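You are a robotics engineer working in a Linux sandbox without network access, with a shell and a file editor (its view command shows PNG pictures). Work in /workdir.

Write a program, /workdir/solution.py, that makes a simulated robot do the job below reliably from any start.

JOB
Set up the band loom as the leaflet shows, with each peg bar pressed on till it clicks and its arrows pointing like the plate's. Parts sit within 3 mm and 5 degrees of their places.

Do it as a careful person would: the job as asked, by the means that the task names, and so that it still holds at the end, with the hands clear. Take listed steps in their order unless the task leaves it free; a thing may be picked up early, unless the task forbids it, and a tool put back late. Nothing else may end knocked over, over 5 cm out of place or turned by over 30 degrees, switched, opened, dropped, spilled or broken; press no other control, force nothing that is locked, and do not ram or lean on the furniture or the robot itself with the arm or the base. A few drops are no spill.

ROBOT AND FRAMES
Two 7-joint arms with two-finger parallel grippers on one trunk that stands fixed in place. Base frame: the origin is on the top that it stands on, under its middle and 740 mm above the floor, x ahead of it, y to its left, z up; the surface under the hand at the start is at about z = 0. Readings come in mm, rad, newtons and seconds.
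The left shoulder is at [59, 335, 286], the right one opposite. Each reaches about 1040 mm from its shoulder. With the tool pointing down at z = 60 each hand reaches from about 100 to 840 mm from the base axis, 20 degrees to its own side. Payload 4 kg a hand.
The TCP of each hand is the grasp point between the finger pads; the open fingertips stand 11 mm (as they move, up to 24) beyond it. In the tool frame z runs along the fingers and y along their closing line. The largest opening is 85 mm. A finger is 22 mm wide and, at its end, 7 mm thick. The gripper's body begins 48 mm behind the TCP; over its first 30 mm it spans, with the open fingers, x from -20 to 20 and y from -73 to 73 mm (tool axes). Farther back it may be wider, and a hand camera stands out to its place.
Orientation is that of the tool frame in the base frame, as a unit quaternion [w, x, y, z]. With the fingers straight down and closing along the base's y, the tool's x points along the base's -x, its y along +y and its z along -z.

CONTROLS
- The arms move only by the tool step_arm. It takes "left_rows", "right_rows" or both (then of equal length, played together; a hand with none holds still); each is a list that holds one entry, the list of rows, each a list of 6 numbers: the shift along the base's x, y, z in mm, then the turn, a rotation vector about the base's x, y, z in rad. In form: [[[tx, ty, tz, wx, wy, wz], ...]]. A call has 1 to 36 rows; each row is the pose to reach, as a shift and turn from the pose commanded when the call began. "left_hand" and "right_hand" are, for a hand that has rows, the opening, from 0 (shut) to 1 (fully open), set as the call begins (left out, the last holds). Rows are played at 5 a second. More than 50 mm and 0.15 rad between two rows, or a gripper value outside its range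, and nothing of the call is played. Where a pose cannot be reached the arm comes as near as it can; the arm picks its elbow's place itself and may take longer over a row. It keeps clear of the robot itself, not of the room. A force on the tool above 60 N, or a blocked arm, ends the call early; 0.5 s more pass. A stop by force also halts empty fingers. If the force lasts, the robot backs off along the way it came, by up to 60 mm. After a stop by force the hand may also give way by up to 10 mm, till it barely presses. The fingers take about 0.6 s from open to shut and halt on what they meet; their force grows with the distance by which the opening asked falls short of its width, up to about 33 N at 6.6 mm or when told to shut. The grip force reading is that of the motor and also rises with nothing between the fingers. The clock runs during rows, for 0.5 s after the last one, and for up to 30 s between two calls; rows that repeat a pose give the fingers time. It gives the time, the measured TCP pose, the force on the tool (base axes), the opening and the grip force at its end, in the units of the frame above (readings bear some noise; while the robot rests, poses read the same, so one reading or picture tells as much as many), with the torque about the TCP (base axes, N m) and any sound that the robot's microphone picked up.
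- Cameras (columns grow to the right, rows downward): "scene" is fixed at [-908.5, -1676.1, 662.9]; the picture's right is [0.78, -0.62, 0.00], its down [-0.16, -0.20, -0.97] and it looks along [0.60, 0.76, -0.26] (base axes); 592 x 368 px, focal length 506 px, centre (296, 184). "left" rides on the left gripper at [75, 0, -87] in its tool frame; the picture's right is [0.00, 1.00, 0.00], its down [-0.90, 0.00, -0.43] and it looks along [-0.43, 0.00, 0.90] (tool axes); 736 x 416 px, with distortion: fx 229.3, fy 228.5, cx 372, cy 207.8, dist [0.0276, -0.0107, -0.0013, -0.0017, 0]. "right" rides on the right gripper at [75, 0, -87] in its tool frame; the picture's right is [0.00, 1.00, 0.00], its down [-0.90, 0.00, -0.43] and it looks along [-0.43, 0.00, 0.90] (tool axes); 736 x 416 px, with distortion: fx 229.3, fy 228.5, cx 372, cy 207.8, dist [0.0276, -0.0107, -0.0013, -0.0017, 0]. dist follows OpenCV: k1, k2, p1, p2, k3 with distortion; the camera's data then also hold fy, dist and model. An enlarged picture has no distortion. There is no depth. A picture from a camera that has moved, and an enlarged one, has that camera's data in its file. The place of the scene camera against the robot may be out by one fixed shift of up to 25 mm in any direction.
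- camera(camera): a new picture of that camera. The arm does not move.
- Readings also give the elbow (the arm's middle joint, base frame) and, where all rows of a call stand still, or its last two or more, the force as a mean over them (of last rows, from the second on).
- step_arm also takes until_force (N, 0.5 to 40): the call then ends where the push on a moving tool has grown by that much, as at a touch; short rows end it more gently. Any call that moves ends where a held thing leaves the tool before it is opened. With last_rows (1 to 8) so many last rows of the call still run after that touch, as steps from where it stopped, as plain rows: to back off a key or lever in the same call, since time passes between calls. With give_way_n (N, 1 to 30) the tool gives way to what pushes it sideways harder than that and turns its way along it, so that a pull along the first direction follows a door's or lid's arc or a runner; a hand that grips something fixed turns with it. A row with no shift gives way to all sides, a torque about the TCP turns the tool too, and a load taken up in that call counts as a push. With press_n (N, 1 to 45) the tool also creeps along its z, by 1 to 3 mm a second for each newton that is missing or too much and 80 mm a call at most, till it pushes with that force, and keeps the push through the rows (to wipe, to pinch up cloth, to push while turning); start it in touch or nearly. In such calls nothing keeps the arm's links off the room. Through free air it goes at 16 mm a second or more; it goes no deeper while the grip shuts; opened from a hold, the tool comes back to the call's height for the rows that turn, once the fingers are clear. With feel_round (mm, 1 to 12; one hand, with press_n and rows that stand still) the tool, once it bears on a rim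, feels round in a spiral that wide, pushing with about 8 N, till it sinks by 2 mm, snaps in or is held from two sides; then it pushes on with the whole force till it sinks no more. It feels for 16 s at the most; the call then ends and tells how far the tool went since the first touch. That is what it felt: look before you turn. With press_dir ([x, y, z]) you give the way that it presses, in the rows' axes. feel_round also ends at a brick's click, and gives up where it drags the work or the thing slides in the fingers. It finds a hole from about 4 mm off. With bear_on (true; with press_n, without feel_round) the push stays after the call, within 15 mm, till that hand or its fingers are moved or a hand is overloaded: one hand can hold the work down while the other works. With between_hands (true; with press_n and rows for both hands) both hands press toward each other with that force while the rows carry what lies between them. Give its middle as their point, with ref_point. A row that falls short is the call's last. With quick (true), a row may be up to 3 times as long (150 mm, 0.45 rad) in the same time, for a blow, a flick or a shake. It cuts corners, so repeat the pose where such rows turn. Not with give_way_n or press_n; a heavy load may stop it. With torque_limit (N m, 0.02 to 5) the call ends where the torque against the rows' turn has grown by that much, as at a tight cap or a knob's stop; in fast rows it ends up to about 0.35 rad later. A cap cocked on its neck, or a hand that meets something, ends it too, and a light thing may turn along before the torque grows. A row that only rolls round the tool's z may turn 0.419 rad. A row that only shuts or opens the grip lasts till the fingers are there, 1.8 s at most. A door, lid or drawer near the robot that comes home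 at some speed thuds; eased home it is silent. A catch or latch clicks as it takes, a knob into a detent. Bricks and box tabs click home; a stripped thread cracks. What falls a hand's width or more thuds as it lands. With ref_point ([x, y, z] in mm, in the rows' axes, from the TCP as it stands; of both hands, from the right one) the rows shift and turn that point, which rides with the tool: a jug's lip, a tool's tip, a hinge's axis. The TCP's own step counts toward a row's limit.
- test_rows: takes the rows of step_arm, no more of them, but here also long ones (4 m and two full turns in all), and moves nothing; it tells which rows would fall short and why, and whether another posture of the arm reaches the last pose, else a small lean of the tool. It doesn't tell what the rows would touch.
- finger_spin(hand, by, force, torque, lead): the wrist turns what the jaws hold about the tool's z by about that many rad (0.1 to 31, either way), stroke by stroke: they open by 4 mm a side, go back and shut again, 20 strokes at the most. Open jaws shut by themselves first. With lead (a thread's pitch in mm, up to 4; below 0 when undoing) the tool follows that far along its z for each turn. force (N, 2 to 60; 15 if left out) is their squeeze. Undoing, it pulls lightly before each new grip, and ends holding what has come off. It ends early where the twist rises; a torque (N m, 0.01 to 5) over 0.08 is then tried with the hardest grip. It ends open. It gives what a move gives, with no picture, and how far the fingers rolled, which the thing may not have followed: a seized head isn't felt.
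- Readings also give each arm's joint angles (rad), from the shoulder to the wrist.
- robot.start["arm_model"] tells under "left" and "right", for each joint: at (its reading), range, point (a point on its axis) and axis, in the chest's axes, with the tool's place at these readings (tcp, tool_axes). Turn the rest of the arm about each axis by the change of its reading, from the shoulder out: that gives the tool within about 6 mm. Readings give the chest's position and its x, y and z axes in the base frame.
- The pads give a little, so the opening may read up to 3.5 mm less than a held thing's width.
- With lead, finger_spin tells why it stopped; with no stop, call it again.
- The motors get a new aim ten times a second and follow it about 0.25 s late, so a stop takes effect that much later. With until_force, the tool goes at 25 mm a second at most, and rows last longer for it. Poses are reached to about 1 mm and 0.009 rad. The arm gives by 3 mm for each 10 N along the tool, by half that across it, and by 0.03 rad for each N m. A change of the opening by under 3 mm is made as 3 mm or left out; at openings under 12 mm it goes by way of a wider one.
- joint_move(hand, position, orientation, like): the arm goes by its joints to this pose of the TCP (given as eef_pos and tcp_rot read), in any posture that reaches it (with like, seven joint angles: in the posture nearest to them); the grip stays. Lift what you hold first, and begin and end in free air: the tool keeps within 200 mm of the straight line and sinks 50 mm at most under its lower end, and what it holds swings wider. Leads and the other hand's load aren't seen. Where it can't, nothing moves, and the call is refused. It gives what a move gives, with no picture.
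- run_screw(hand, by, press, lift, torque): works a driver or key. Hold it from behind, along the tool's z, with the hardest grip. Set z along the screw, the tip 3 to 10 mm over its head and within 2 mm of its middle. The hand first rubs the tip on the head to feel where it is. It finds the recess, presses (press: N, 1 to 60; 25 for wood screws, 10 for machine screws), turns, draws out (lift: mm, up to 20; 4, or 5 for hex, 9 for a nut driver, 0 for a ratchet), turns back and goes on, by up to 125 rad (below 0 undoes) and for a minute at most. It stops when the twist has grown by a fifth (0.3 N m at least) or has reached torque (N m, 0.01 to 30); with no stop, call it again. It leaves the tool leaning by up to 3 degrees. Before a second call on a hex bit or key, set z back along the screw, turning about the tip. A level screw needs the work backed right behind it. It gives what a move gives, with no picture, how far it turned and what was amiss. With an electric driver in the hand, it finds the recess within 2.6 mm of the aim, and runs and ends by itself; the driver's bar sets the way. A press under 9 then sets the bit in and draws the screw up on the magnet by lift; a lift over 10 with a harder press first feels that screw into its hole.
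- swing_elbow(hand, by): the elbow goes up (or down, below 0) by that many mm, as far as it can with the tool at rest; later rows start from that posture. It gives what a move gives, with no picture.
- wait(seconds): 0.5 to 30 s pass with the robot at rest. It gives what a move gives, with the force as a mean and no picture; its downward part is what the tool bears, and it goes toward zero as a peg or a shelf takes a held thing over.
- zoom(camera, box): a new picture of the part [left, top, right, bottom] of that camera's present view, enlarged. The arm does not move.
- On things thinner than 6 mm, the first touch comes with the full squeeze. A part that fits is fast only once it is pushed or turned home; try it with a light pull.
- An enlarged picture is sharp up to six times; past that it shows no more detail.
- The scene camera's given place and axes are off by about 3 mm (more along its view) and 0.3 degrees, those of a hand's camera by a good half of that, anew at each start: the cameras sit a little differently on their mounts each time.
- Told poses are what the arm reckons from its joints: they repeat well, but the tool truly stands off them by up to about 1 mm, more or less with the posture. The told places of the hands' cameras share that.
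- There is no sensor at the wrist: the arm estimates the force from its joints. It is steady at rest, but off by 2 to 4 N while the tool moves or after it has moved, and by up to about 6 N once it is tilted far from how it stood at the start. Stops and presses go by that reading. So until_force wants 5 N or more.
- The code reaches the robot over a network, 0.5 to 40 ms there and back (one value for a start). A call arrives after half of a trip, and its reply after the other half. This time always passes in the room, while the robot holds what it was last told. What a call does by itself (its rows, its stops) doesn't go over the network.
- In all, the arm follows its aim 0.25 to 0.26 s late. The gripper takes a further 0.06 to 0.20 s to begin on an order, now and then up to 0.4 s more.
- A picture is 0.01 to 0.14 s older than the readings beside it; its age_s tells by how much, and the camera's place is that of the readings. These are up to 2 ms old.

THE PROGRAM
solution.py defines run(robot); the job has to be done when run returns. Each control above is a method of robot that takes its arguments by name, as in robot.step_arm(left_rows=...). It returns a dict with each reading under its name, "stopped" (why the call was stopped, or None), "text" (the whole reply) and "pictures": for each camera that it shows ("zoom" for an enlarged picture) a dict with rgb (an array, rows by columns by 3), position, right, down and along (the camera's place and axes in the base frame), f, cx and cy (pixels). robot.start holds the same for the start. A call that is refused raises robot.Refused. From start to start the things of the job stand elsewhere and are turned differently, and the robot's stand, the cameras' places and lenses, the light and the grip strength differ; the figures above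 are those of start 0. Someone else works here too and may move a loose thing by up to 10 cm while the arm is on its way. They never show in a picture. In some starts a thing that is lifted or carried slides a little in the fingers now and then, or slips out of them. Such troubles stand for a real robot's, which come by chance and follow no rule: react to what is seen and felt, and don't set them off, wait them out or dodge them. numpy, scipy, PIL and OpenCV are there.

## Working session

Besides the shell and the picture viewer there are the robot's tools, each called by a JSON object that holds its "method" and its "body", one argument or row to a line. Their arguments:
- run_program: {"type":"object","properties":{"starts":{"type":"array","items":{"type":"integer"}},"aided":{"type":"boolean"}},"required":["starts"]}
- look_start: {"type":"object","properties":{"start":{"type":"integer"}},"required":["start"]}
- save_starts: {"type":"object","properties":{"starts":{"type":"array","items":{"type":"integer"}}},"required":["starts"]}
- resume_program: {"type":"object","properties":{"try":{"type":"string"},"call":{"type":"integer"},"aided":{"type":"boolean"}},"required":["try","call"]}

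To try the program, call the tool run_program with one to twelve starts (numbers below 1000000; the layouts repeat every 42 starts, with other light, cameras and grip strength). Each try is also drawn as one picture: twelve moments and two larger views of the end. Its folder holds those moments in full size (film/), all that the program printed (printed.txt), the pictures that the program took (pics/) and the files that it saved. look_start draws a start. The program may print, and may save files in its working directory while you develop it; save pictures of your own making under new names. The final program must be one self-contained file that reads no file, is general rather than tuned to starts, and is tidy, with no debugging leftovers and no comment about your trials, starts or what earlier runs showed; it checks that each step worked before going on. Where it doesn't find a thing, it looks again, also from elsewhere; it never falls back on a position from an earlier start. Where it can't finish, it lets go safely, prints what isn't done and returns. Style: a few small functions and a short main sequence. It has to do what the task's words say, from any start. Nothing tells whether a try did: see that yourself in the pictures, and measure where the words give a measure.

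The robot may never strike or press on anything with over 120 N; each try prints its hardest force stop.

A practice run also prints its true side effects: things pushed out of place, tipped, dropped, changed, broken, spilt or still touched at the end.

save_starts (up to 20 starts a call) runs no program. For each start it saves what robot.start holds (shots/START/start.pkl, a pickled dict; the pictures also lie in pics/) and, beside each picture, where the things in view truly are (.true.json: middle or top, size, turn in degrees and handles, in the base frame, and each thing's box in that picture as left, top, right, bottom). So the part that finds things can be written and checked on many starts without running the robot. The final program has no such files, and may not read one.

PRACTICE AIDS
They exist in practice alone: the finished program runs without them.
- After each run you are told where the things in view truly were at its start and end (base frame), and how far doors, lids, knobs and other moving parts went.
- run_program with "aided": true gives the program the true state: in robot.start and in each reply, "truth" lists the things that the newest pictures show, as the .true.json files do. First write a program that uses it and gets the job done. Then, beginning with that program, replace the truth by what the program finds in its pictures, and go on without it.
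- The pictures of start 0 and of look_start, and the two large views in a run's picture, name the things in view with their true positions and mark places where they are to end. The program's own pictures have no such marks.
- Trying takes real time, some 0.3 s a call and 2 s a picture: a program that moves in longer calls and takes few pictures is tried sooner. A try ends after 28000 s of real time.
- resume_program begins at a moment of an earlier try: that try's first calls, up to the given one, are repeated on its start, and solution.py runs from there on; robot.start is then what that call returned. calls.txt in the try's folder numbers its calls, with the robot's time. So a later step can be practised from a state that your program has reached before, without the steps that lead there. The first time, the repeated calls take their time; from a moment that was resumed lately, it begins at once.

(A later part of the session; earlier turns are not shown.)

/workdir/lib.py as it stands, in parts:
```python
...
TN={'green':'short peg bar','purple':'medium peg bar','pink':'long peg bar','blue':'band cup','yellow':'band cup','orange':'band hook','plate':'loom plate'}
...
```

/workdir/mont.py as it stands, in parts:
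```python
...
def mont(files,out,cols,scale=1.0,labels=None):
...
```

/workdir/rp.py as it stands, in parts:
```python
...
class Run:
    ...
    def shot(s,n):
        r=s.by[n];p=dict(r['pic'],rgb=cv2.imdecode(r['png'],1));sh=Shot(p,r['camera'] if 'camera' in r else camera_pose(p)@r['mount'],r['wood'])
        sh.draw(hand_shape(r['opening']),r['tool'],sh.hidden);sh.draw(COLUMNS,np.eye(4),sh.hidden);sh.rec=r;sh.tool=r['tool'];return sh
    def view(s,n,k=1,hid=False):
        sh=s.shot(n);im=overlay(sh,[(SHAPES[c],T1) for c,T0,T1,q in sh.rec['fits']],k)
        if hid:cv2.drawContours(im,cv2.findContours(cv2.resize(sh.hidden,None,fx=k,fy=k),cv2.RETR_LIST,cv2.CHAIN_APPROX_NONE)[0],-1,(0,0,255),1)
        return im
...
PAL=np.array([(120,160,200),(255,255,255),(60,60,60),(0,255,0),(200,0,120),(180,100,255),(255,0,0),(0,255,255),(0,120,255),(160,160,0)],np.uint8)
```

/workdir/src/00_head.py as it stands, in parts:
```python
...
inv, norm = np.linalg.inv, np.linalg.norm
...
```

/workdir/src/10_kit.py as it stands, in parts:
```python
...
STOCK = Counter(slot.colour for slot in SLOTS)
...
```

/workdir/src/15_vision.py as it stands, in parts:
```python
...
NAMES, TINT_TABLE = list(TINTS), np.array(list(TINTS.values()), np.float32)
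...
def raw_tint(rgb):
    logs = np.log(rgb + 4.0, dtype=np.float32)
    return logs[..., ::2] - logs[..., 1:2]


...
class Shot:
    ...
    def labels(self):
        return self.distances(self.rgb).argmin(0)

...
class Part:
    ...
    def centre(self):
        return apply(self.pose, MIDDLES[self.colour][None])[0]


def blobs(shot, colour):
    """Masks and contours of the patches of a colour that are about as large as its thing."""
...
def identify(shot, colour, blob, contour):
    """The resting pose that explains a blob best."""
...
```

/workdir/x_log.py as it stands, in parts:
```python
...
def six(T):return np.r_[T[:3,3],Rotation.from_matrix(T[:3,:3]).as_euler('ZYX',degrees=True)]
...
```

{"method": "run_program", "body": {
  "starts": [6,7,11,17],
  "aided": true
}}

```text
start 6: the program ran to its end; ended at 870 s after 608 calls; force stops 0; side effects: none; picture: runs/018_start6/film.png
truly, at the start (base frame, mm): loom plate middle [357.0, 18.0, 11.0], turned -9.0 degrees; band cup middle [267.0, 510.0, 13.0], turned 179.0 degrees; band cup middle [463.0, -197.0, 13.0], turned -178.0 degrees; band hook middle [165.0, 275.0, 7.0], turned -96.0 degrees; short peg bar middle [120.0, -53.0, 8.0], turned 177.0 degrees; long peg bar middle [369.0, -384.0, 8.0], turned 173.0 degrees; short peg bar middle [469.0, -287.0, 8.0], turned 9.0 degrees; medium peg bar middle [235.0, -230.0, 8.0], turned 61.0 degrees; medium peg bar middle [279.0, -331.0, 8.0], turned 28.0 degrees; medium peg bar middle [398.0, 184.0, 8.0], turned 93.0 degrees; long peg bar middle [114.0, 40.0, 8.0], turned 1.0 degrees; short peg bar middle [344.0, -176.0, 8.0], turned 74.0 degrees; long peg bar middle [223.0, 220.0, 8.0], turned 100.0 degrees; medium peg bar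 middle [409.0, 321.0, 8.0], turned 48.0 degrees; medium peg bar middle [509.0, 338.0, 8.0], turned -172.0 degrees; medium peg bar middle [477.0, 199.0, 8.0], turned -96.0 degrees
truly, at the end (base frame, mm): loom plate middle [352.0, 16.0, 11.0], turned -9.0 degrees; band cup middle [213.0, 49.0, 13.0], turned 172.0 degrees; band cup middle [494.0, 8.0, 13.0], turned -8.0 degrees; band hook middle [314.0, -60.0, 19.0], turned -9.0 degrees; short peg bar middle [285.0, -26.0, 22.0], turned -9.0 degrees; long peg bar middle [344.0, -35.0, 22.0], turned -8.0 degrees; short peg bar middle [423.0, 83.0, 22.0], turned -9.0 degrees; medium peg bar middle [418.0, 51.0, 22.0], turned -9.0 degrees; medium peg bar middle [349.0, -3.0, 22.0], turned -9.0 degrees; medium peg bar middle [299.0, 69.0, 22.0], turned -9.0 degrees; long peg bar middle [413.0, 19.0, 22.0], turned -9.0 degrees; short peg bar middle [304.0, 101.0, 22.0], turned -9.0 degrees; long peg bar middle [294.0, 37.0, 22.0], turned -9.0 degrees; medium peg bar middle [289.0, 6.0, 22.0], turned -9.0 degrees; medium peg bar middle [408.0, -12.0, 22.0], turned -8.0 degrees; medium peg bar middle [358.0, 60.0, 22.0], turned -9.0 degrees
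The loom is set up.

start 7: the program ran to its end; ended at 974 s after 662 calls; force stops 0; side effects: none; picture: runs/018_start7/film.png
truly, at the start (base frame, mm): loom plate middle [352.0, 226.0, 11.0], turned -100.0 degrees; band cup middle [414.0, 423.0, 13.0], turned -141.0 degrees; band cup middle [499.0, -38.0, 13.0], turned -59.0 degrees; band hook middle [135.0, 321.0, 7.0], turned -84.0 degrees; short peg bar middle [184.0, 159.0, 8.0], turned -117.0 degrees; long peg bar middle [299.0, -8.0, 8.0], turned 10.0 degrees; short peg bar middle [124.0, -39.0, 8.0], turned 177.0 degrees; medium peg bar middle [327.0, -98.0, 8.0], turned -171.0 degrees; medium peg bar middle [216.0, -142.0, 8.0], turned -35.0 degrees; medium peg bar middle [285.0, 568.0, 8.0], turned 81.0 degrees; long peg bar middle [402.0, -31.0, 8.0], turned 143.0 degrees; short peg bar middle [93.0, 202.0, 8.0], turned -156.0 degrees; long peg bar middle [347.0, 728.0, 8.0], turned -118.0 degrees; medium peg bar middle [477.0, 620.0, 8.0], turned 112.0 degrees; medium peg bar middle [321.0, 437.0, 8.0], turned 7.0 degrees; medium peg bar middle [318.0, 629.0, 8.0], turned 1.0 degrees
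truly, at the end (base frame, mm): loom plate middle [348.0, 223.0, 11.0], turned -100.0 degrees; band cup middle [386.0, 361.0, 13.0], turned 80.0 degrees; band cup middle [335.0, 82.0, 13.0], turned -100.0 degrees; band hook middle [273.0, 263.0, 19.0], turned -100.0 degrees; short peg bar middle [434.0, 269.0, 22.0], turned -100.0 degrees; long peg bar middle [424.0, 210.0, 22.0], turned -100.0 degrees; short peg bar middle [308.0, 291.0, 22.0], turned -100.0 degrees; medium peg bar middle [392.0, 215.0, 22.0], turned -101.0 degrees; medium peg bar middle [340.0, 286.0, 22.0], turned -100.0 degrees; medium peg bar middle [382.0, 156.0, 22.0], turned -100.0 degrees; long peg bar middle [371.0, 280.0, 22.0], turned -100.0 degrees; short peg bar middle [361.0, 221.0, 22.0], turned -100.0 degrees; long peg bar middle [298.0, 232.0, 22.0], turned -100.0 degrees; medium peg bar middle [319.0, 168.0, 22.0], turned -100.0 degrees; medium peg bar middle [403.0, 275.0, 22.0], turned -100.0 degrees; medium peg bar middle [329.0, 227.0, 22.0], turned -100.0 degrees
Setback: stopped in row 10 (left hand): the held thing left the tool
Setback: stopped in row 6 (left hand): the held thing left the tool
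Setback: the part has slid in the fingers
The loom is set up.

start 11: the program ran to its end; ended at 930 s after 651 calls; force stops 0; side effects: none; picture: runs/018_start11/film.png
truly, at the start (base frame, mm): loom plate middle [362.0, -47.0, 11.0], turned -17.0 degrees; band cup middle [366.0, 154.0, 13.0], turned -118.0 degrees; band cup middle [321.0, -364.0, 13.0], turned 5.0 degrees; band hook middle [131.0, 21.0, 7.0], turned -49.0 degrees; short peg bar middle [424.0, -430.0, 8.0], turned -25.0 degrees; long peg bar middle [444.0, -224.0, 8.0], turned -22.0 degrees; short peg bar middle [588.0, -384.0, 8.0], turned 17.0 degrees; medium peg bar middle [448.0, -323.0, 8.0], turned -173.0 degrees; medium peg bar middle [70.0, -161.0, 8.0], turned -115.0 degrees; medium peg bar middle [251.0, 327.0, 8.0], turned 87.0 degrees; long peg bar middle [140.0, -142.0, 8.0], turned 102.0 degrees; short peg bar middle [259.0, -277.0, 8.0], turned -116.0 degrees; long peg bar middle [417.0, 371.0, 8.0], turned -171.0 degrees; medium peg bar middle [321.0, 357.0, 8.0], turned 117.0 degrees; medium peg bar middle [453.0, 224.0, 8.0], turned 175.0 degrees; medium peg bar middle [240.0, 158.0, 8.0], turned -163.0 degrees
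truly, at the end (base frame, mm): loom plate middle [356.0, -43.0, 11.0], turned -16.0 degrees; band cup middle [224.0, 10.0, 13.0], turned 162.0 degrees; band cup middle [497.0, -71.0, 13.0], turned -17.0 degrees; band hook middle [309.0, -113.0, 19.0], turned -16.0 degrees; short peg bar middle [360.0, -31.0, 22.0], turned -16.0 degrees; long peg bar middle [378.0, 30.0, 22.0], turned -16.0 degrees; short peg bar middle [284.0, -75.0, 22.0], turned -17.0 degrees; medium peg bar middle [427.0, -17.0, 22.0], turned -16.0 degrees; medium peg bar middle [293.0, -45.0, 22.0], turned -16.0 degrees; medium peg bar middle [351.0, -62.0, 22.0], turned -16.0 degrees; long peg bar middle [303.0, -14.0, 22.0], turned -17.0 degrees; short peg bar middle [399.0, -109.0, 22.0], turned -17.0 degrees; long peg bar middle [342.0, -92.0, 22.0], turned -16.0 degrees; medium peg bar middle [409.0, -79.0, 22.0], turned -17.0 degrees; medium peg bar middle [369.0, 0.0, 22.0], turned -16.0 degrees; medium peg bar middle [312.0, 17.0, 22.0], turned -16.0 degrees
Setback: the grip missed
Setback: stopped in row 6 (left hand): the held thing left the tool
Setback: stopped in row 11 (right hand): the held thing left the tool
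The loom is set up.

start 17: the program ran to its end; ended at 1010 s after 586 calls; force stops 0; side effects: none; picture: runs/018_start17/film.png
truly, at the start (base frame, mm): loom plate middle [320.0, 277.0, 11.0], turned 180.0 degrees; band cup middle [410.0, 454.0, 13.0], turned -76.0 degrees; band cup middle [355.0, -5.0, 13.0], turned 78.0 degrees; band hook middle [133.0, 341.0, 7.0], turned -91.0 degrees; short peg bar middle [491.0, -80.0, 8.0], turned -70.0 degrees; long peg bar middle [206.0, 89.0, 8.0], turned -109.0 degrees; short peg bar middle [334.0, -127.0, 8.0], turned -121.0 degrees; medium peg bar middle [389.0, 92.0, 8.0], turned 80.0 degrees; medium peg bar middle [146.0, -37.0, 8.0], turned -49.0 degrees; medium peg bar middle [231.0, 593.0, 8.0], turned 73.0 degrees; long peg bar middle [5.0, 110.0, 8.0], turned 172.0 degrees; short peg bar middle [474.0, -2.0, 8.0], turned -38.0 degrees; long peg bar middle [286.0, 737.0, 8.0], turned -120.0 degrees; medium peg bar middle [216.0, 454.0, 8.0], turned 138.0 degrees; medium peg bar middle [330.0, 448.0, 8.0], turned -44.0 degrees; medium peg bar middle [202.0, 671.0, 8.0], turned -31.0 degrees
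truly, at the end (base frame, mm): loom plate middle [319.0, 274.0, 11.0], turned -180.0 degrees; band cup middle [410.0, 454.0, 13.0], turned -76.0 degrees; band cup middle [355.0, -5.0, 13.0], turned 78.0 degrees; band hook middle [133.0, 341.0, 7.0], turned -91.0 degrees; short peg bar middle [259.0, 197.0, 22.0], turned -180.0 degrees; long peg bar middle [319.0, 197.0, 22.0], turned -180.0 degrees; short peg bar middle [319.0, 261.0, 22.0], turned -179.0 degrees; medium peg bar middle [319.0, 229.0, 22.0], turned -180.0 degrees; medium peg bar middle [259.0, 293.0, 22.0], turned -180.0 degrees; medium peg bar middle [319.0, 293.0, 22.0], turned -180.0 degrees; long peg bar middle [259.0, 261.0, 22.0], turned -180.0 degrees; short peg bar middle [379.0, 197.0, 22.0], turned -180.0 degrees; long peg bar middle [286.0, 737.0, 8.0], turned -120.0 degrees; medium peg bar middle [379.0, 293.0, 22.0], turned -179.0 degrees; medium peg bar middle [379.0, 229.0, 22.0], turned -180.0 degrees; medium peg bar middle [259.0, 229.0, 22.0], turned -180.0 degrees
Setback: the part is not where it was
Setback: the part is not where it was
Setback: the part has slid in the fingers
Setback: stopped in row 6 (right hand): the held thing left the tool
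Not in place: {'pink': 1, 'orange': 1, 'blue': 1, 'yellow': 1}
```

```bash
cd /workdir && for s in 6 7 11 17; do echo "--- $s"; W=170 ./lg 018_start$s | grep '^!!\|^slide\|^identify\|^survey\|^inspect\|^cpu\|False'; done
```

```text
--- 6
survey (array([356.91,  18.52,  -0.  ,  -9.03,  -0.  ,   0.  ]), {}, 22, np.float64(600.0), None) cpu4.5
inspect 18 cpu0.4
cpu34
--- 7
survey (array([ 352.89,  224.96,   -0.  , -100.03,   -0.  ,    0.  ]), {}, 22, np.float64(795.0), None) cpu5.7
!! SETBACK stopped in row 10 (left hand): the held thing left the tool ['make_move', 'make_move', 'put_down', 'go_over', 'travel', 'check']
!! SEARCH {'pink': 1} [363. 512.  89.]
!! SEARCH end {}
!! SETBACK stopped in row 6 (left hand): the held thing left the tool ['make_move', 'make_move', 'take', 'check']
!! SEARCH {'green': 1} [108. 597.  86.]
!! SEARCH end {}
sits_in_hand False cpu0.1
!! SETBACK the part has slid in the fingers ['make_move', 'make_move', 'seat', 'check']
!! SEARCH {'blue': 1} [436.   3.  91.]
!! SEARCH end {}
inspect 18 cpu0.5
cpu44
--- 11
survey (array([361.78, -46.58,  -0.  , -16.72,  -0.  ,  -0.  ]), {}, 14, np.float64(500.0), None) cpu4.7
!! SETBACK the grip missed ['make_move', 'make_move', 'take', 'clasp', 'check']
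!! SETBACK stopped in row 6 (left hand): the held thing left the tool ['make_move', 'make_move', 'take', 'check']
!! SEARCH {'purple': 1} [  64. -158.   82.]
!! SEARCH end {}
!! SETBACK stopped in row 11 (right hand): the held thing left the tool ['make_move', 'make_move', 'seat', 'go_over', 'travel', 'check']
!! SEARCH {'purple': 1} [407. 147.  89.]
!! SEARCH end {}
inspect 18 cpu0.5
cpu35
--- 17
survey (array([321.01, 277.85,  -0.  , 179.86,   0.  ,  -0.  ]), {}, 23, np.float64(850.0), None) cpu5.0
!! SETBACK the part is not where it was ['make_move', 'make_move', 'take', 'lies_as_expected']
!! SEARCH {'purple': 1} [228. 466.  83.]
!! SEARCH end {}
!! SETBACK the part is not where it was ['make_move', 'make_move', 'take', 'lies_as_expected']
!! SEARCH {'pink': 1} [280.  99.  87.]
!! SEARCH end {}
sits_in_hand False cpu0.1
!! SETBACK the part has slid in the fingers ['make_move', 'make_move', 'seat', 'check']
!! SETBACK stopped in row 6 (right hand): the held thing left the tool ['make_move', 'make_move', 'take', 'check']
!! SEARCH {'purple': 1} [330. 124.  88.]
!! SEARCH end {}
next_move False cpu12.0
next_move False cpu12.0
next_move False cpu11.8
next_move False cpu12.2
next_move False cpu11.4
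next_move False cpu12.1
cpu153
```

View /workdir/runs/018_start11/film.png

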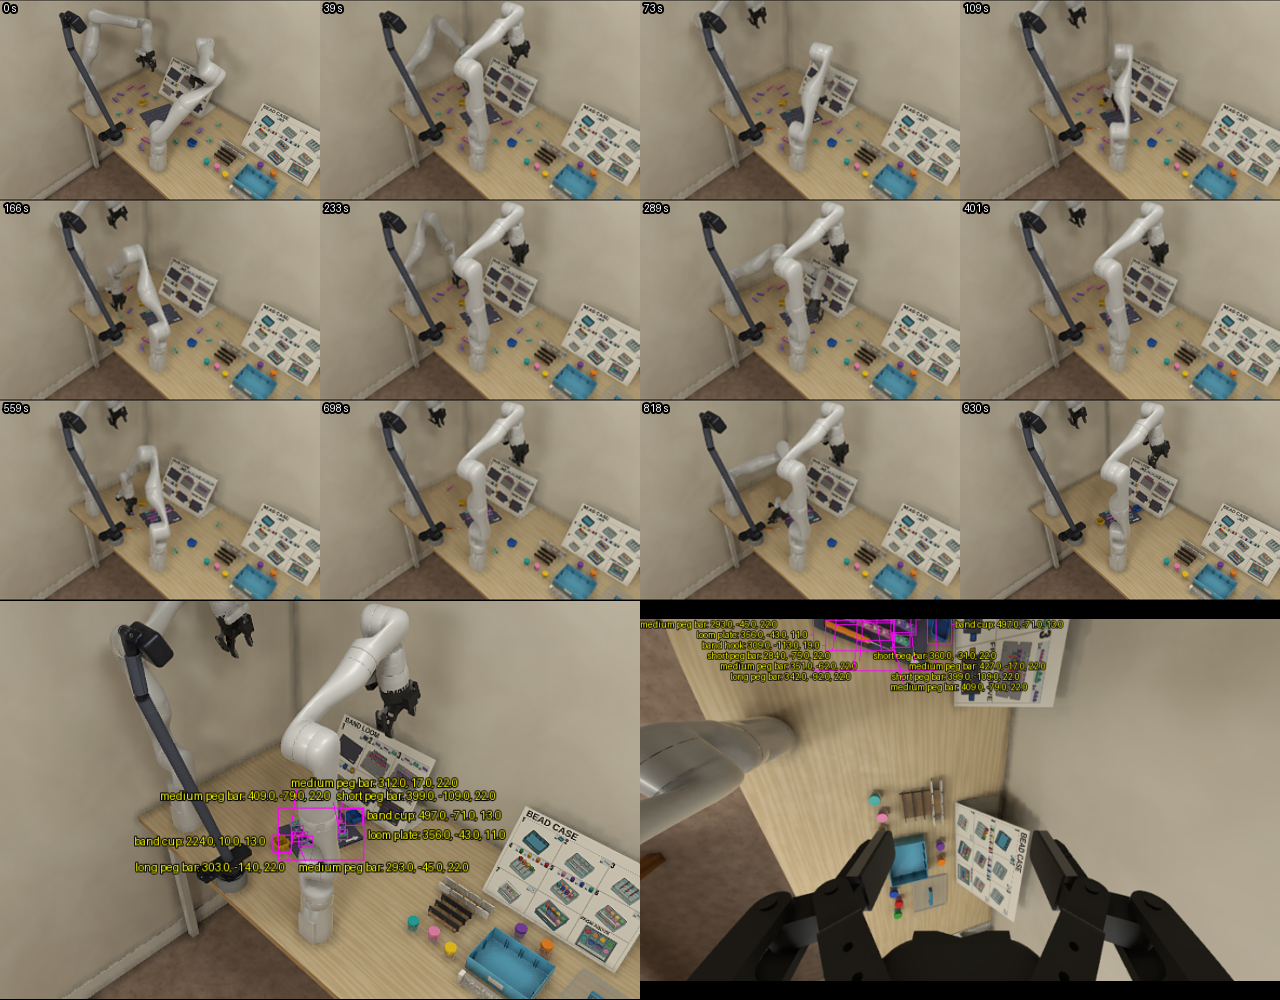

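```bash
cd /workdir && W=200 ./lg 018_start11 | grep -B12 -A3 'grip missed'; echo ------; W=200 ./lg 018_start17 | grep -B16 -A12 'not where it was' | cut -c1-200
```

```text
   fit 102 plate d [-0.13 -0.22 -0.45  0.05  0.14 -0.07] agr0.93
sits_in_slot True cpu0.0
next_move True cpu0.2
== FLIP green left [ 269. -283.    8. -116.   -0.   90.] -> [ 330. -197.    0.  -30.   -0.    0.] tool [ 256. -277.   27.  154.   10.  180.] cost5.0 filled 2 cpu8
  #104 t117.5 step_ r n16  [ 366.2 -328.7  579.4] F [1.6 2.  1.2] w 20.0 0.1  
  #105 t123.1 step_ l n24 {'left_hand': 0.6} [ 250.7 -274.3   85.7] F [ 1.6 -0.1  0.7] w 50.8 0.1  
   note 106 [('green', [260.0, -277.0], 0.95, [2.7, 0.0])] 
  #107 t124.7 step_ l n4  [ 257.6 -275.8   41.3] F [ 0.1 -0.5  0.6] w 50.8 0.0  
  #108 t125.8 step_ l n3 {'until_force': 10} [ 259.1 -276.3   26.4] F [-0.6 -1.4 -0.2] w 50.8 0.0  
  #109 t127.7 step_ l n2 {'left_hand': 0.0} [ 258.9 -276.3   26.4] F [-0.4 -1.5 -0.1] w 0.0 26.4  
  #110 t129.2 step_ l n2 {'left_hand': 0.6} [ 258.9 -276.3   26.4] F [-0.6 -1.6 -0.2] w 51.7 0.0  
  #111 t130.7 step_ l n5  [ 250.7 -273.8   86.8] F [ 0.6 -0.5 -1.1] w 51.7 0.0  
!! SETBACK the grip missed ['make_move', 'make_move', 'take', 'clasp', 'check']
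  #112 t134.8 step_ l n18 {'left_hand': 1.0} [331.1 -46.7 229.5] F [ 1.2  0.4 -1. ] w 85.1 0.0  
   fit 113 plate d [ 1.01  1.8  -0.43  0.03 -0.07  0.02] agr0.86
  #114 t138.4 step_ l n14  [364.6 330.3 580.8] F [ 0.1 -1.5 -2.9] w 85.1 0.1  
------
sits_in_hand True cpu0.1
   fit 184 plate d [-0.21 -0.06 -0.49  0.02 -0.08  0.02] agr0.93
  #185 t260.0 step_ r n3  [319.1 231.6  52.9] F [ 0.5 -1.2  2.3] w 16.1 44.2  
  #186 t262.2 step_ r n7 {'until_force': 8} [318.8 231.7  40.7] F [ 0.2 -0.2  3.7] w 16.1 43.5 stopped in row 7 (right hand): TOUCH 
  #187 t263.7 step_ r n5 {'press_n': 30} [319.  231.8  39.2] F [ -4.  -10.8  28.9] w 16.1 43.8  {'heard': 'snap'}
  #188 t265.8 step_ r n2 {'right_hand': 0.24} [318.9 231.3  39.1] F [-0.2 -0.5  2.4] w 19.7 0.1  
  #189 t267.7 step_ r n6  [318.5 231.9  83.1] F [-0.3  0.  -0.2] w 19.7 0.1  
   fit 190 plate d [ 0.28 -0.04 -0.67 -0.11 -0.07 -0.01] agr0.95
sits_in_slot True cpu0.0
next_move True cpu0.5
== FLIP purple left [208. 444.   8. 138.   0.  90.] -> [330. 126.   0. -30.   0.   0.] tool [218. 456.  24.  48.  30. 180.] cost7.3 filled 5 cpu12
  #192 t273.9 step_ r n19  [ 365.9 -331.4  579.5] F [-1.3  1.1  2.7] w 19.7 0.0  
  #193 t278.6 step_ l n20 {'left_hand': 0.84} [228.1 466.3  82.7] F [1.2 1.  2. ] w 71.3 0.1  
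   note 194 [] 
  #195 t279.6 step_ l n2 {'left_hand': 0.84} [228.6 466.5  83. ] F [1.2 1.1 1.8] w 71.3 0.0  
  #196 t280.3 step_ l n1  [228.6 466.5  82.9] F [1.2 1.2 1.9] w 71.3 0.1  
!! SETBACK the part is not where it was ['make_move', 'make_move', 'take', 'lies_as_expected']
  #197 t284.7 step_ l n19 {'left_hand': 1.0} [214.9 351.3 290.8] F [ 0.2 -1.7  0.7] w 85.2 0.0  
   fit 198 plate d [-0.42 -0.8  -0.29  0.05 -0.1   0.03] agr0.98
!! SEARCH {'purple': 1} [228. 466.  83.]
  #199 t285.9 step_ l n3 {'left_hand': 1.0} [227.7 466.7 280.1] F [ 0.1 -0.9 -0.6] w 84.7 0.0  
   note 201 [('green', [131.0, 524.0], 0.93, [1.0, 0.0]), ('purple', [216.0, 455.0], 0.95, 'new')] 
!! SEARCH end {}
next_move True cpu1.3
== FLIP purple left [210. 682.   8. -31.  -0.  90.] -> [ 255.  127.   -0. -120.    0.   -0.] tool [ 203.  670.   23. -121.   10. -180.] cost9.2 filled 5 cpu14
  #202 t289.9 joint l n0  [173.7 612.5 177.5] F [-0.9  0.5  1. ] w 85.2 0.1  
  #203 t292.4 joint l n0  [200.1 666.4  83. ] F [-0.3 -1.5 -0.1] w 84.7 0.0  
  #204 t293.6 step_ l n1 {'left_hand': 0.84} [199.7 665.4  82.8] F [-0.2 -0.4 -0.5] w 70.8 0.0  
   note 205 [('purple', [202.0, 671.0], 0.97, [0.7, 0.1])] 
--
   note 295 [('pink', [5.0, 111.0], 0.94, [1.8, 0.1])] 
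  #296 t438.9 step_ r n4  [  5.5 111.4  31.8] F [-0.4 -0.8  1.8] w 85.2 0.0  
  #297 t440.0 step_ r n3 {'until_force': 10} [  5.1 110.7  17. ] F [-0.1 -1.3  0.6] w 85.2 0.0  
  #298 t441.3 step_ r n2 {'right_hand': 0.0} [  5.2 110.7  17. ] F [-0.1 -1.3  0.8] w 78.7 43.3  
  #299 t443.8 step_ r n6  [  6.1 115.1  76.9] F [-1.8 -0.9  0.3] w 78.7 43.7  
  #300 t449.5 step_ r n22  [305.2  85.   72.8] F [ 0.7 -0.4  0.2] w 78.7 43.5  
  #301 t450.6 step_ r n3  [292.5  91.7  43.3] F [1.7 0.6 0.6] w 78.7 42.2  
  #302 t452.5 step_ r n6 {'until_force': 8} [283.8  97.2  25.1] F [ 1.8 -1.   1.6] w 78.7 42.0 stopped in row 6 (right hand): TOUCH 
  #303 t453.6 step_ r n2 {'right_hand': 1.0} [284.6  96.5  24.8] F [ 1.3 -0.2  0.3] w 85.2 0.0  
  #304 t455.3 step_ r n6  [308.4  82.7  78. ] F [ 1.7 -0.2 -1.4] w 85.2 0.0  
next_move True cpu0.0
== SEAT pink right [ 280.   99.    0. -120.    0.    0.] -> [ 260.  261.    8. -180.    0.    0.] tool [ 280.   99.   28. -120.    0. -180.] cost1.7 filled 8 cpu19
  #305 t459.1 step_ r n16 {'right_hand': 0.35} [280.4  99.4  87.1] F [-0.5 -0.7  0.3] w 30.5 0.1  
   note 306 [] [('GONE', 'pink')]
  #307 t460.1 step_ r n2 {'right_hand': 0.35} [280.3  99.3  87.1] F [-0.5 -0.7  0.3] w 30.5 0.0  
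  #308 t460.9 step_ r n1  [280.2  99.3  87.1] F [-0.5 -0.8  0.3] w 30.5 0.1  
!! SETBACK the part is not where it was ['make_move', 'make_move', 'take', 'lies_as_expected']
  #309 t466.0 step_ r n22  [ 365.3 -330.7  580.4] F [-0.7  0.9  0.6] w 30.5 0.0  
  #310 t468.1 step_ l n8 {'left_hand': 1.0} [215.6 348.9 290. ] F [ 0.6 -0.2  1. ] w 85.2 0.1  
   fit 311 plate d [-0.65 -1.5  -0.29  0.03 -0.16  0.  ] agr0.96
!! SEARCH {'pink': 1} [280.  99.  87.]
  #312 t470.9 step_ l n7 {'left_hand': 1.0} [281.9  99.7 280.1] F [ 1.5  2.  -0.1] w 85.2 0.1  
   note 314 [('pink', [240.0, 129.0], 0.99, 'new')] 
!! SEARCH end {}
next_move True cpu0.0
== SEAT pink right [ 240.  129.   -0. -121.   -0.   -0.] -> [ 261.  263.    8. -180.    0.    0.] tool [ 240.  129.   28. -121.   -0.  180.] cost2.0 filled 8 cpu20
  #315 t474.4 step_ l n10  [367.  329.5 580.4] F [ 0.4  0.7 -1.8] w 85.2 0.1  
  #316 t479.0 step_ r n20 {'right_hand': 0.35} [240.4 128.7  86.9] F [ 0.4 -0.3  1. ] w 30.5 0.0  
   note 317 [('pink', [240.0, 129.0], 0.97, [0.4, 0.1])] 
```

```bash
cd /workdir && python3 - <<'E'
from rp import *
A=Run('018_start11');B=Run('018_start17')
print([r['n'] for r in A.D['shots'] if 104<r['n']<122])
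for n in (106,):
    print([(t['name'],t['centre'],t.get('yaw')) for t in A.by[n]['truth']])
for r in A.D['shots']:
    if 112<r['n']<135:
        print(r['n'],[(t['centre'],t.get('yaw'),t.get('tilt')) for t in (r['truth'] or []) if 'short' in t['name'] and abs(t['centre'][0]-260)<60])
mont([A.view(106,1,True),B.view(194,1,True),B.view(306,1,True),B.view(295,1,True)],'v/a.png',2,1,[106,194,306,295])
E
W=200 ./lg 018_start11 | grep -A32 'grip missed' | tail -28
```

```text
[106, 113, 116, 117, 119]
[('loom plate', [362.0, -46.0, 11.0], -17.0), ('band cup', [366.0, 154.0, 13.0], -118.0), ('band cup', [321.0, -364.0, 13.0], 5.0), ('band hook', [131.0, 21.0, 7.0], -49.0), ('short peg bar', [424.0, -430.0, 8.0], -25.0), ('long peg bar', [384.0, 27.0, 22.0], -17.0), ('short peg bar', [588.0, -384.0, 8.0], 17.0), ('medium peg bar', [448.0, -323.0, 8.0], -173.0), ('medium peg bar', [70.0, -161.0, 8.0], -115.0), ('medium peg bar', [251.0, 327.0, 8.0], 87.0), ('long peg bar', [140.0, -142.0, 8.0], 102.0), ('short peg bar', [259.0, -277.0, 8.0], -116.0), ('long peg bar', [417.0, 371.0, 8.0], -171.0), ('medium peg bar', [321.0, 357.0, 8.0], 117.0), ('medium peg bar', [453.0, 224.0, 8.0], 175.0), ('medium peg bar', [240.0, 158.0, 8.0], -163.0)]
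113 []
116 []
117 []
119 []
130 []
   note 117 [('green', [200.0, -328.0], 0.92, 'new'), ('blue', [320.0, -362.0], 0.88, [0.9, 0.3])] 
next_move True cpu0.3
== FLIP green right [167. 193.   8. -26.  -0.  90.] -> [155. 154.  -0. -90.   0.  -0.] tool [ 160.  178.   27. -116.   20. -180.] cost5.5 filled 2 cpu9
  #118 t146.1 step_ r n22 {'right_hand': 0.6} [155.  169.8  86. ] F [-0.4  2.   0.9] w 51.1 0.0  
   note 119 [('green', [162.0, 179.0], 0.95, [2.4, 0.2]), ('purple', [240.0, 158.0], 0.93, [2.1, 0.1])] 
  #120 t147.7 step_ r n4  [160.1 174.1  41.3] F [0.7 3.7 1. ] w 51.1 0.0  
  #121 t149.8 step_ r n4 {'until_force': 10} [161.1 176.2  27.1] F [ 0.6  2.9 -0.1] w 51.1 0.1  
  #122 t151.4 step_ r n2 {'right_hand': 0.0} [161.  176.4  27.3] F [0.7 2.8 0.1] w 38.9 35.7  
  #123 t153.2 step_ r n6  [155.9 167.2  87.1] F [-0.2  2.9 -0.8] w 38.9 36.1  
  #124 t156.6 step_ r n14  [187.8 155.9  82.7] F [ 1.1 -1.2  0.2] w 38.9 36.1  
  #125 t157.8 step_ r n3  [174.9 154.9  51.8] F [ 1.3 -0.1  1. ] w 38.9 35.8  
  #126 t159.4 step_ r n6 {'until_force': 8} [165.2 155.1  26.9] F [ 1.2 -0.1  1.1] w 38.9 35.4  
  #127 t160.6 step_ r n2 {'right_hand': 0.6} [165.1 155.1  26.8] F [1.1 0.  1.2] w 51.1 0.2  
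  #128 t162.3 step_ r n6  [187.9 154.6  82.9] F [0.2 0.8 0. ] w 51.1 0.1  
next_move True cpu0.0
== SEAT green right [155. 154.  -0. -90.   0.  -0.] -> [443.  11.   8. -17.   0.   0.] tool [ 155.  154.   28.   90.   -0. -180.] cost2.2 filled 2 cpu9
  #129 t166.3 step_ r n17 {'right_hand': 0.35} [155.8 155.   88. ] F [1.6 1.1 0.8] w 30.1 0.0  
   note 130 [('green', [159.0, 155.0], 0.95, [3.7, 3.3]), ('purple', [240.0, 158.0], 0.94, [0.4, 0.2])] 
  #131 t167.8 step_ r n4  [159.  155.9  42.6] F [ 0.   1.7 -0.3] w 30.1 0.0  
  #132 t169.1 step_ r n4 {'until_force': 10} [158.9 156.2  27.3] F [ 1.1  2.2 -0.1] w 30.1 0.1  
  #133 t170.4 step_ r n2 {'right_hand': 0.0} [158.9 156.2  28.2] F [1.3 2.3 1.4] w 16.0 35.6  
  #134 t172.1 step_ r n6  [159.2 156.3  87.6] F [ 1.6  3.  -0.6] w 16.0 35.9  
  #135 t174.7 step_ r n10  [442.7  11.7  95.6] F [0.3 1.8 0.5] w 16.0 36.1  
   fit 136 plate d [-1.4  -1.36  0.03 -0.    0.07 -0.01] agr0.98
  #137 t175.9 step_ r n3  [440.4  10.9  66.1] F [ 0.6  1.3 -0.6] w 16.0 35.5  
   fit 138 green d [-0.24 -0.16 -0.    0.    0.   -0.  ] agr1.00
sits_in_hand True cpu0.1
   fit 139 plate d [-0.02 -0.35 -0.1   0.05  0.05 -0.04] agr0.96
```

View /workdir/v/a.png

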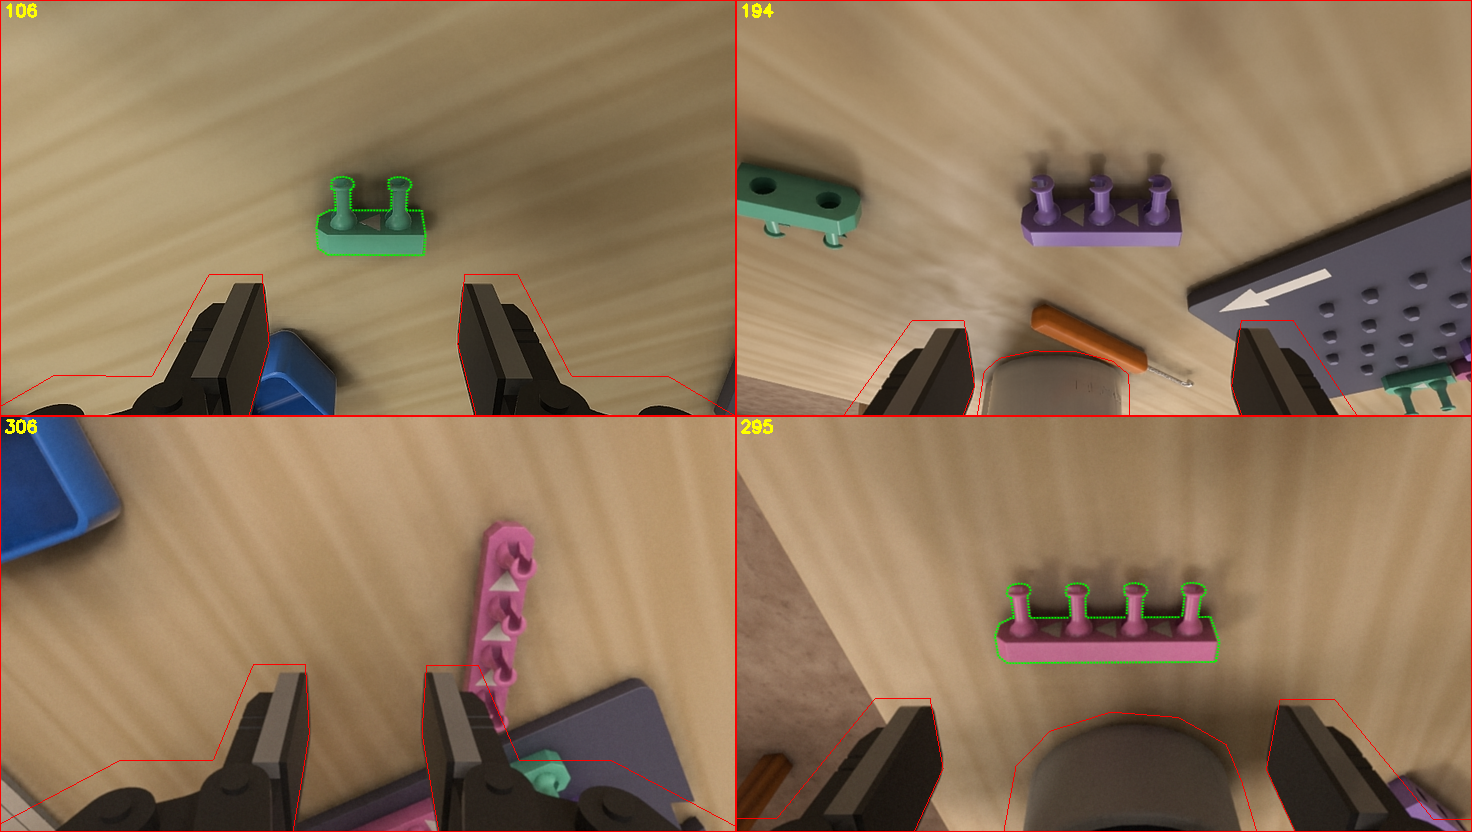

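```bash
cd /workdir && python3 - <<'E'
from rp import *
B=Run('018_start17');sh=B.shot(194)
print(sh.wood)
for c in('purple',):
    for blob,contour in blobs(sh,c):
        p=identify(sh,c,blob,contour);print(c,six(p.pose),p.score,(blob&cv2.dilate(sh.hidden,np.ones((5,5)))).any())
mont([sh.rgb[...,::-1].astype(np.uint8),PAL[sh.labels]],'v/a.png',2,1,[0,1])
for xy in [(300,120),(380,130),(250,240),(360,280),(500,200),(100,50)]:
    print(xy,sh.rgb[xy[1],xy[0]],raw_tint(sh.rgb[xy[1]-3:xy[1]+4,xy[0]-3:xy[0]+4].mean((0,1)))-sh.wood)
E
```

```text
[ 0.16 -0.24]
purple [207.14 444.38   8.   138.39   0.    90.  ] 0.6966613672496026 False
(300, 120) [166. 140. 109.] [ 0. -0.]
(380, 130) [155. 133. 104.] [-0.01  0.  ]
(250, 240) [173. 150. 121.] [-0.02  0.03]
(360, 280) [160. 134. 101.] [ 0.01 -0.03]
(500, 200) [173. 150. 121.] [-0.02  0.03]
(100, 50) [155. 129.  93.] [ 0.03 -0.07]
```

View /workdir/v/a.png

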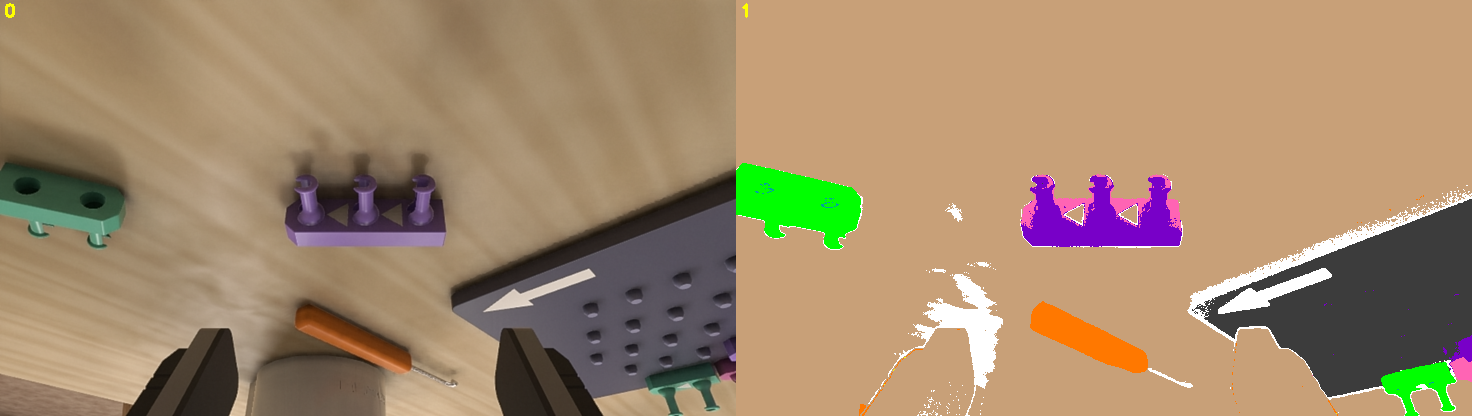

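```bash
cd /workdir && cat > t_sc.py <<'E'
from rp import *
import sys
from multiprocessing import Pool
def one(name):
    R=Run(name);out=[]
    for r in R.D['shots']:
        if r['pic']['f']<300 or r['opening']<24:continue
        sh=R.shot(r['n']);border=cv2.dilate(sh.hidden,np.ones((5,5)))
        if not any(T0 is T1 for c,T0,T1,q in r['fits']) and r['fits']:continue
        for c in STOCK:
            for blob,contour in blobs(sh,c):
                if (blob&border).any():continue
                p=identify(sh,c,blob,contour)
                d=min([norm(np.array(t['centre'][:2])-p.centre[:2]) for t in r['truth'] or[] if t['name']==TN[c] and t['centre'][2]<14]+[99])
                out.append((name,r['n'],c,p.score,d,p.grain,(sh.labels[blob>0]==NAMES.index(c)).mean()))
    return out
with Pool(2) as P:O=sum(P.map(one,sys.argv[2:]),[])
pickle.dump(O,open(sys.argv[1],'wb'))
for c in STOCK:
    s=np.array([o[3] for o in O if o[2]==c and o[4]<(30 if c=='orange' else 9)]);print(c,len(s),np.percentile(s,[0,1,5,25,50]), 'own',np.percentile([o[6] for o in O if o[2]==c and o[4]<9]or[0],[0,5]))
print([(o[0][-2:],o[1],o[2],round(o[3],2),round(o[4])) for o in O if o[3]<.8 and o[4]<9])
E
time python3 t_sc.py v/old.pkl 018_start6 018_start7 018_start11 018_start17
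```

```text
green 55 [0.91 0.91 0.91 0.93 0.94] own [0.94 0.95]
pink 47 [0.87 0.89 0.91 0.94 0.95] own [0.91 0.93]
purple 114 [0.64 0.68 0.77 0.91 0.94] own [0.87 0.93]
orange 15 [0.87 0.88 0.91 0.94 0.95] own [0. 0.]
blue 16 [0.88 0.88 0.89 0.9  0.93] own [0.52 0.53]
yellow 14 [0.93 0.94 0.94 0.94 0.95] own [0.8  0.86]
[('11', 18, 'purple', 0.75, 1), ('11', 29, 'purple', 0.74, 0), ('11', 236, 'purple', 0.67, 1), ('17', 27, 'purple', 0.74, 1), ('17', 194, 'purple', 0.7, 0), ('17', 236, 'purple', 0.64, 1), ('17', 388, 'purple', 0.79, 0), ('17', 399, 'purple', 0.79, 0)]
real	0m15.338s
user	0m27.176s
sys	0m1.394s
```

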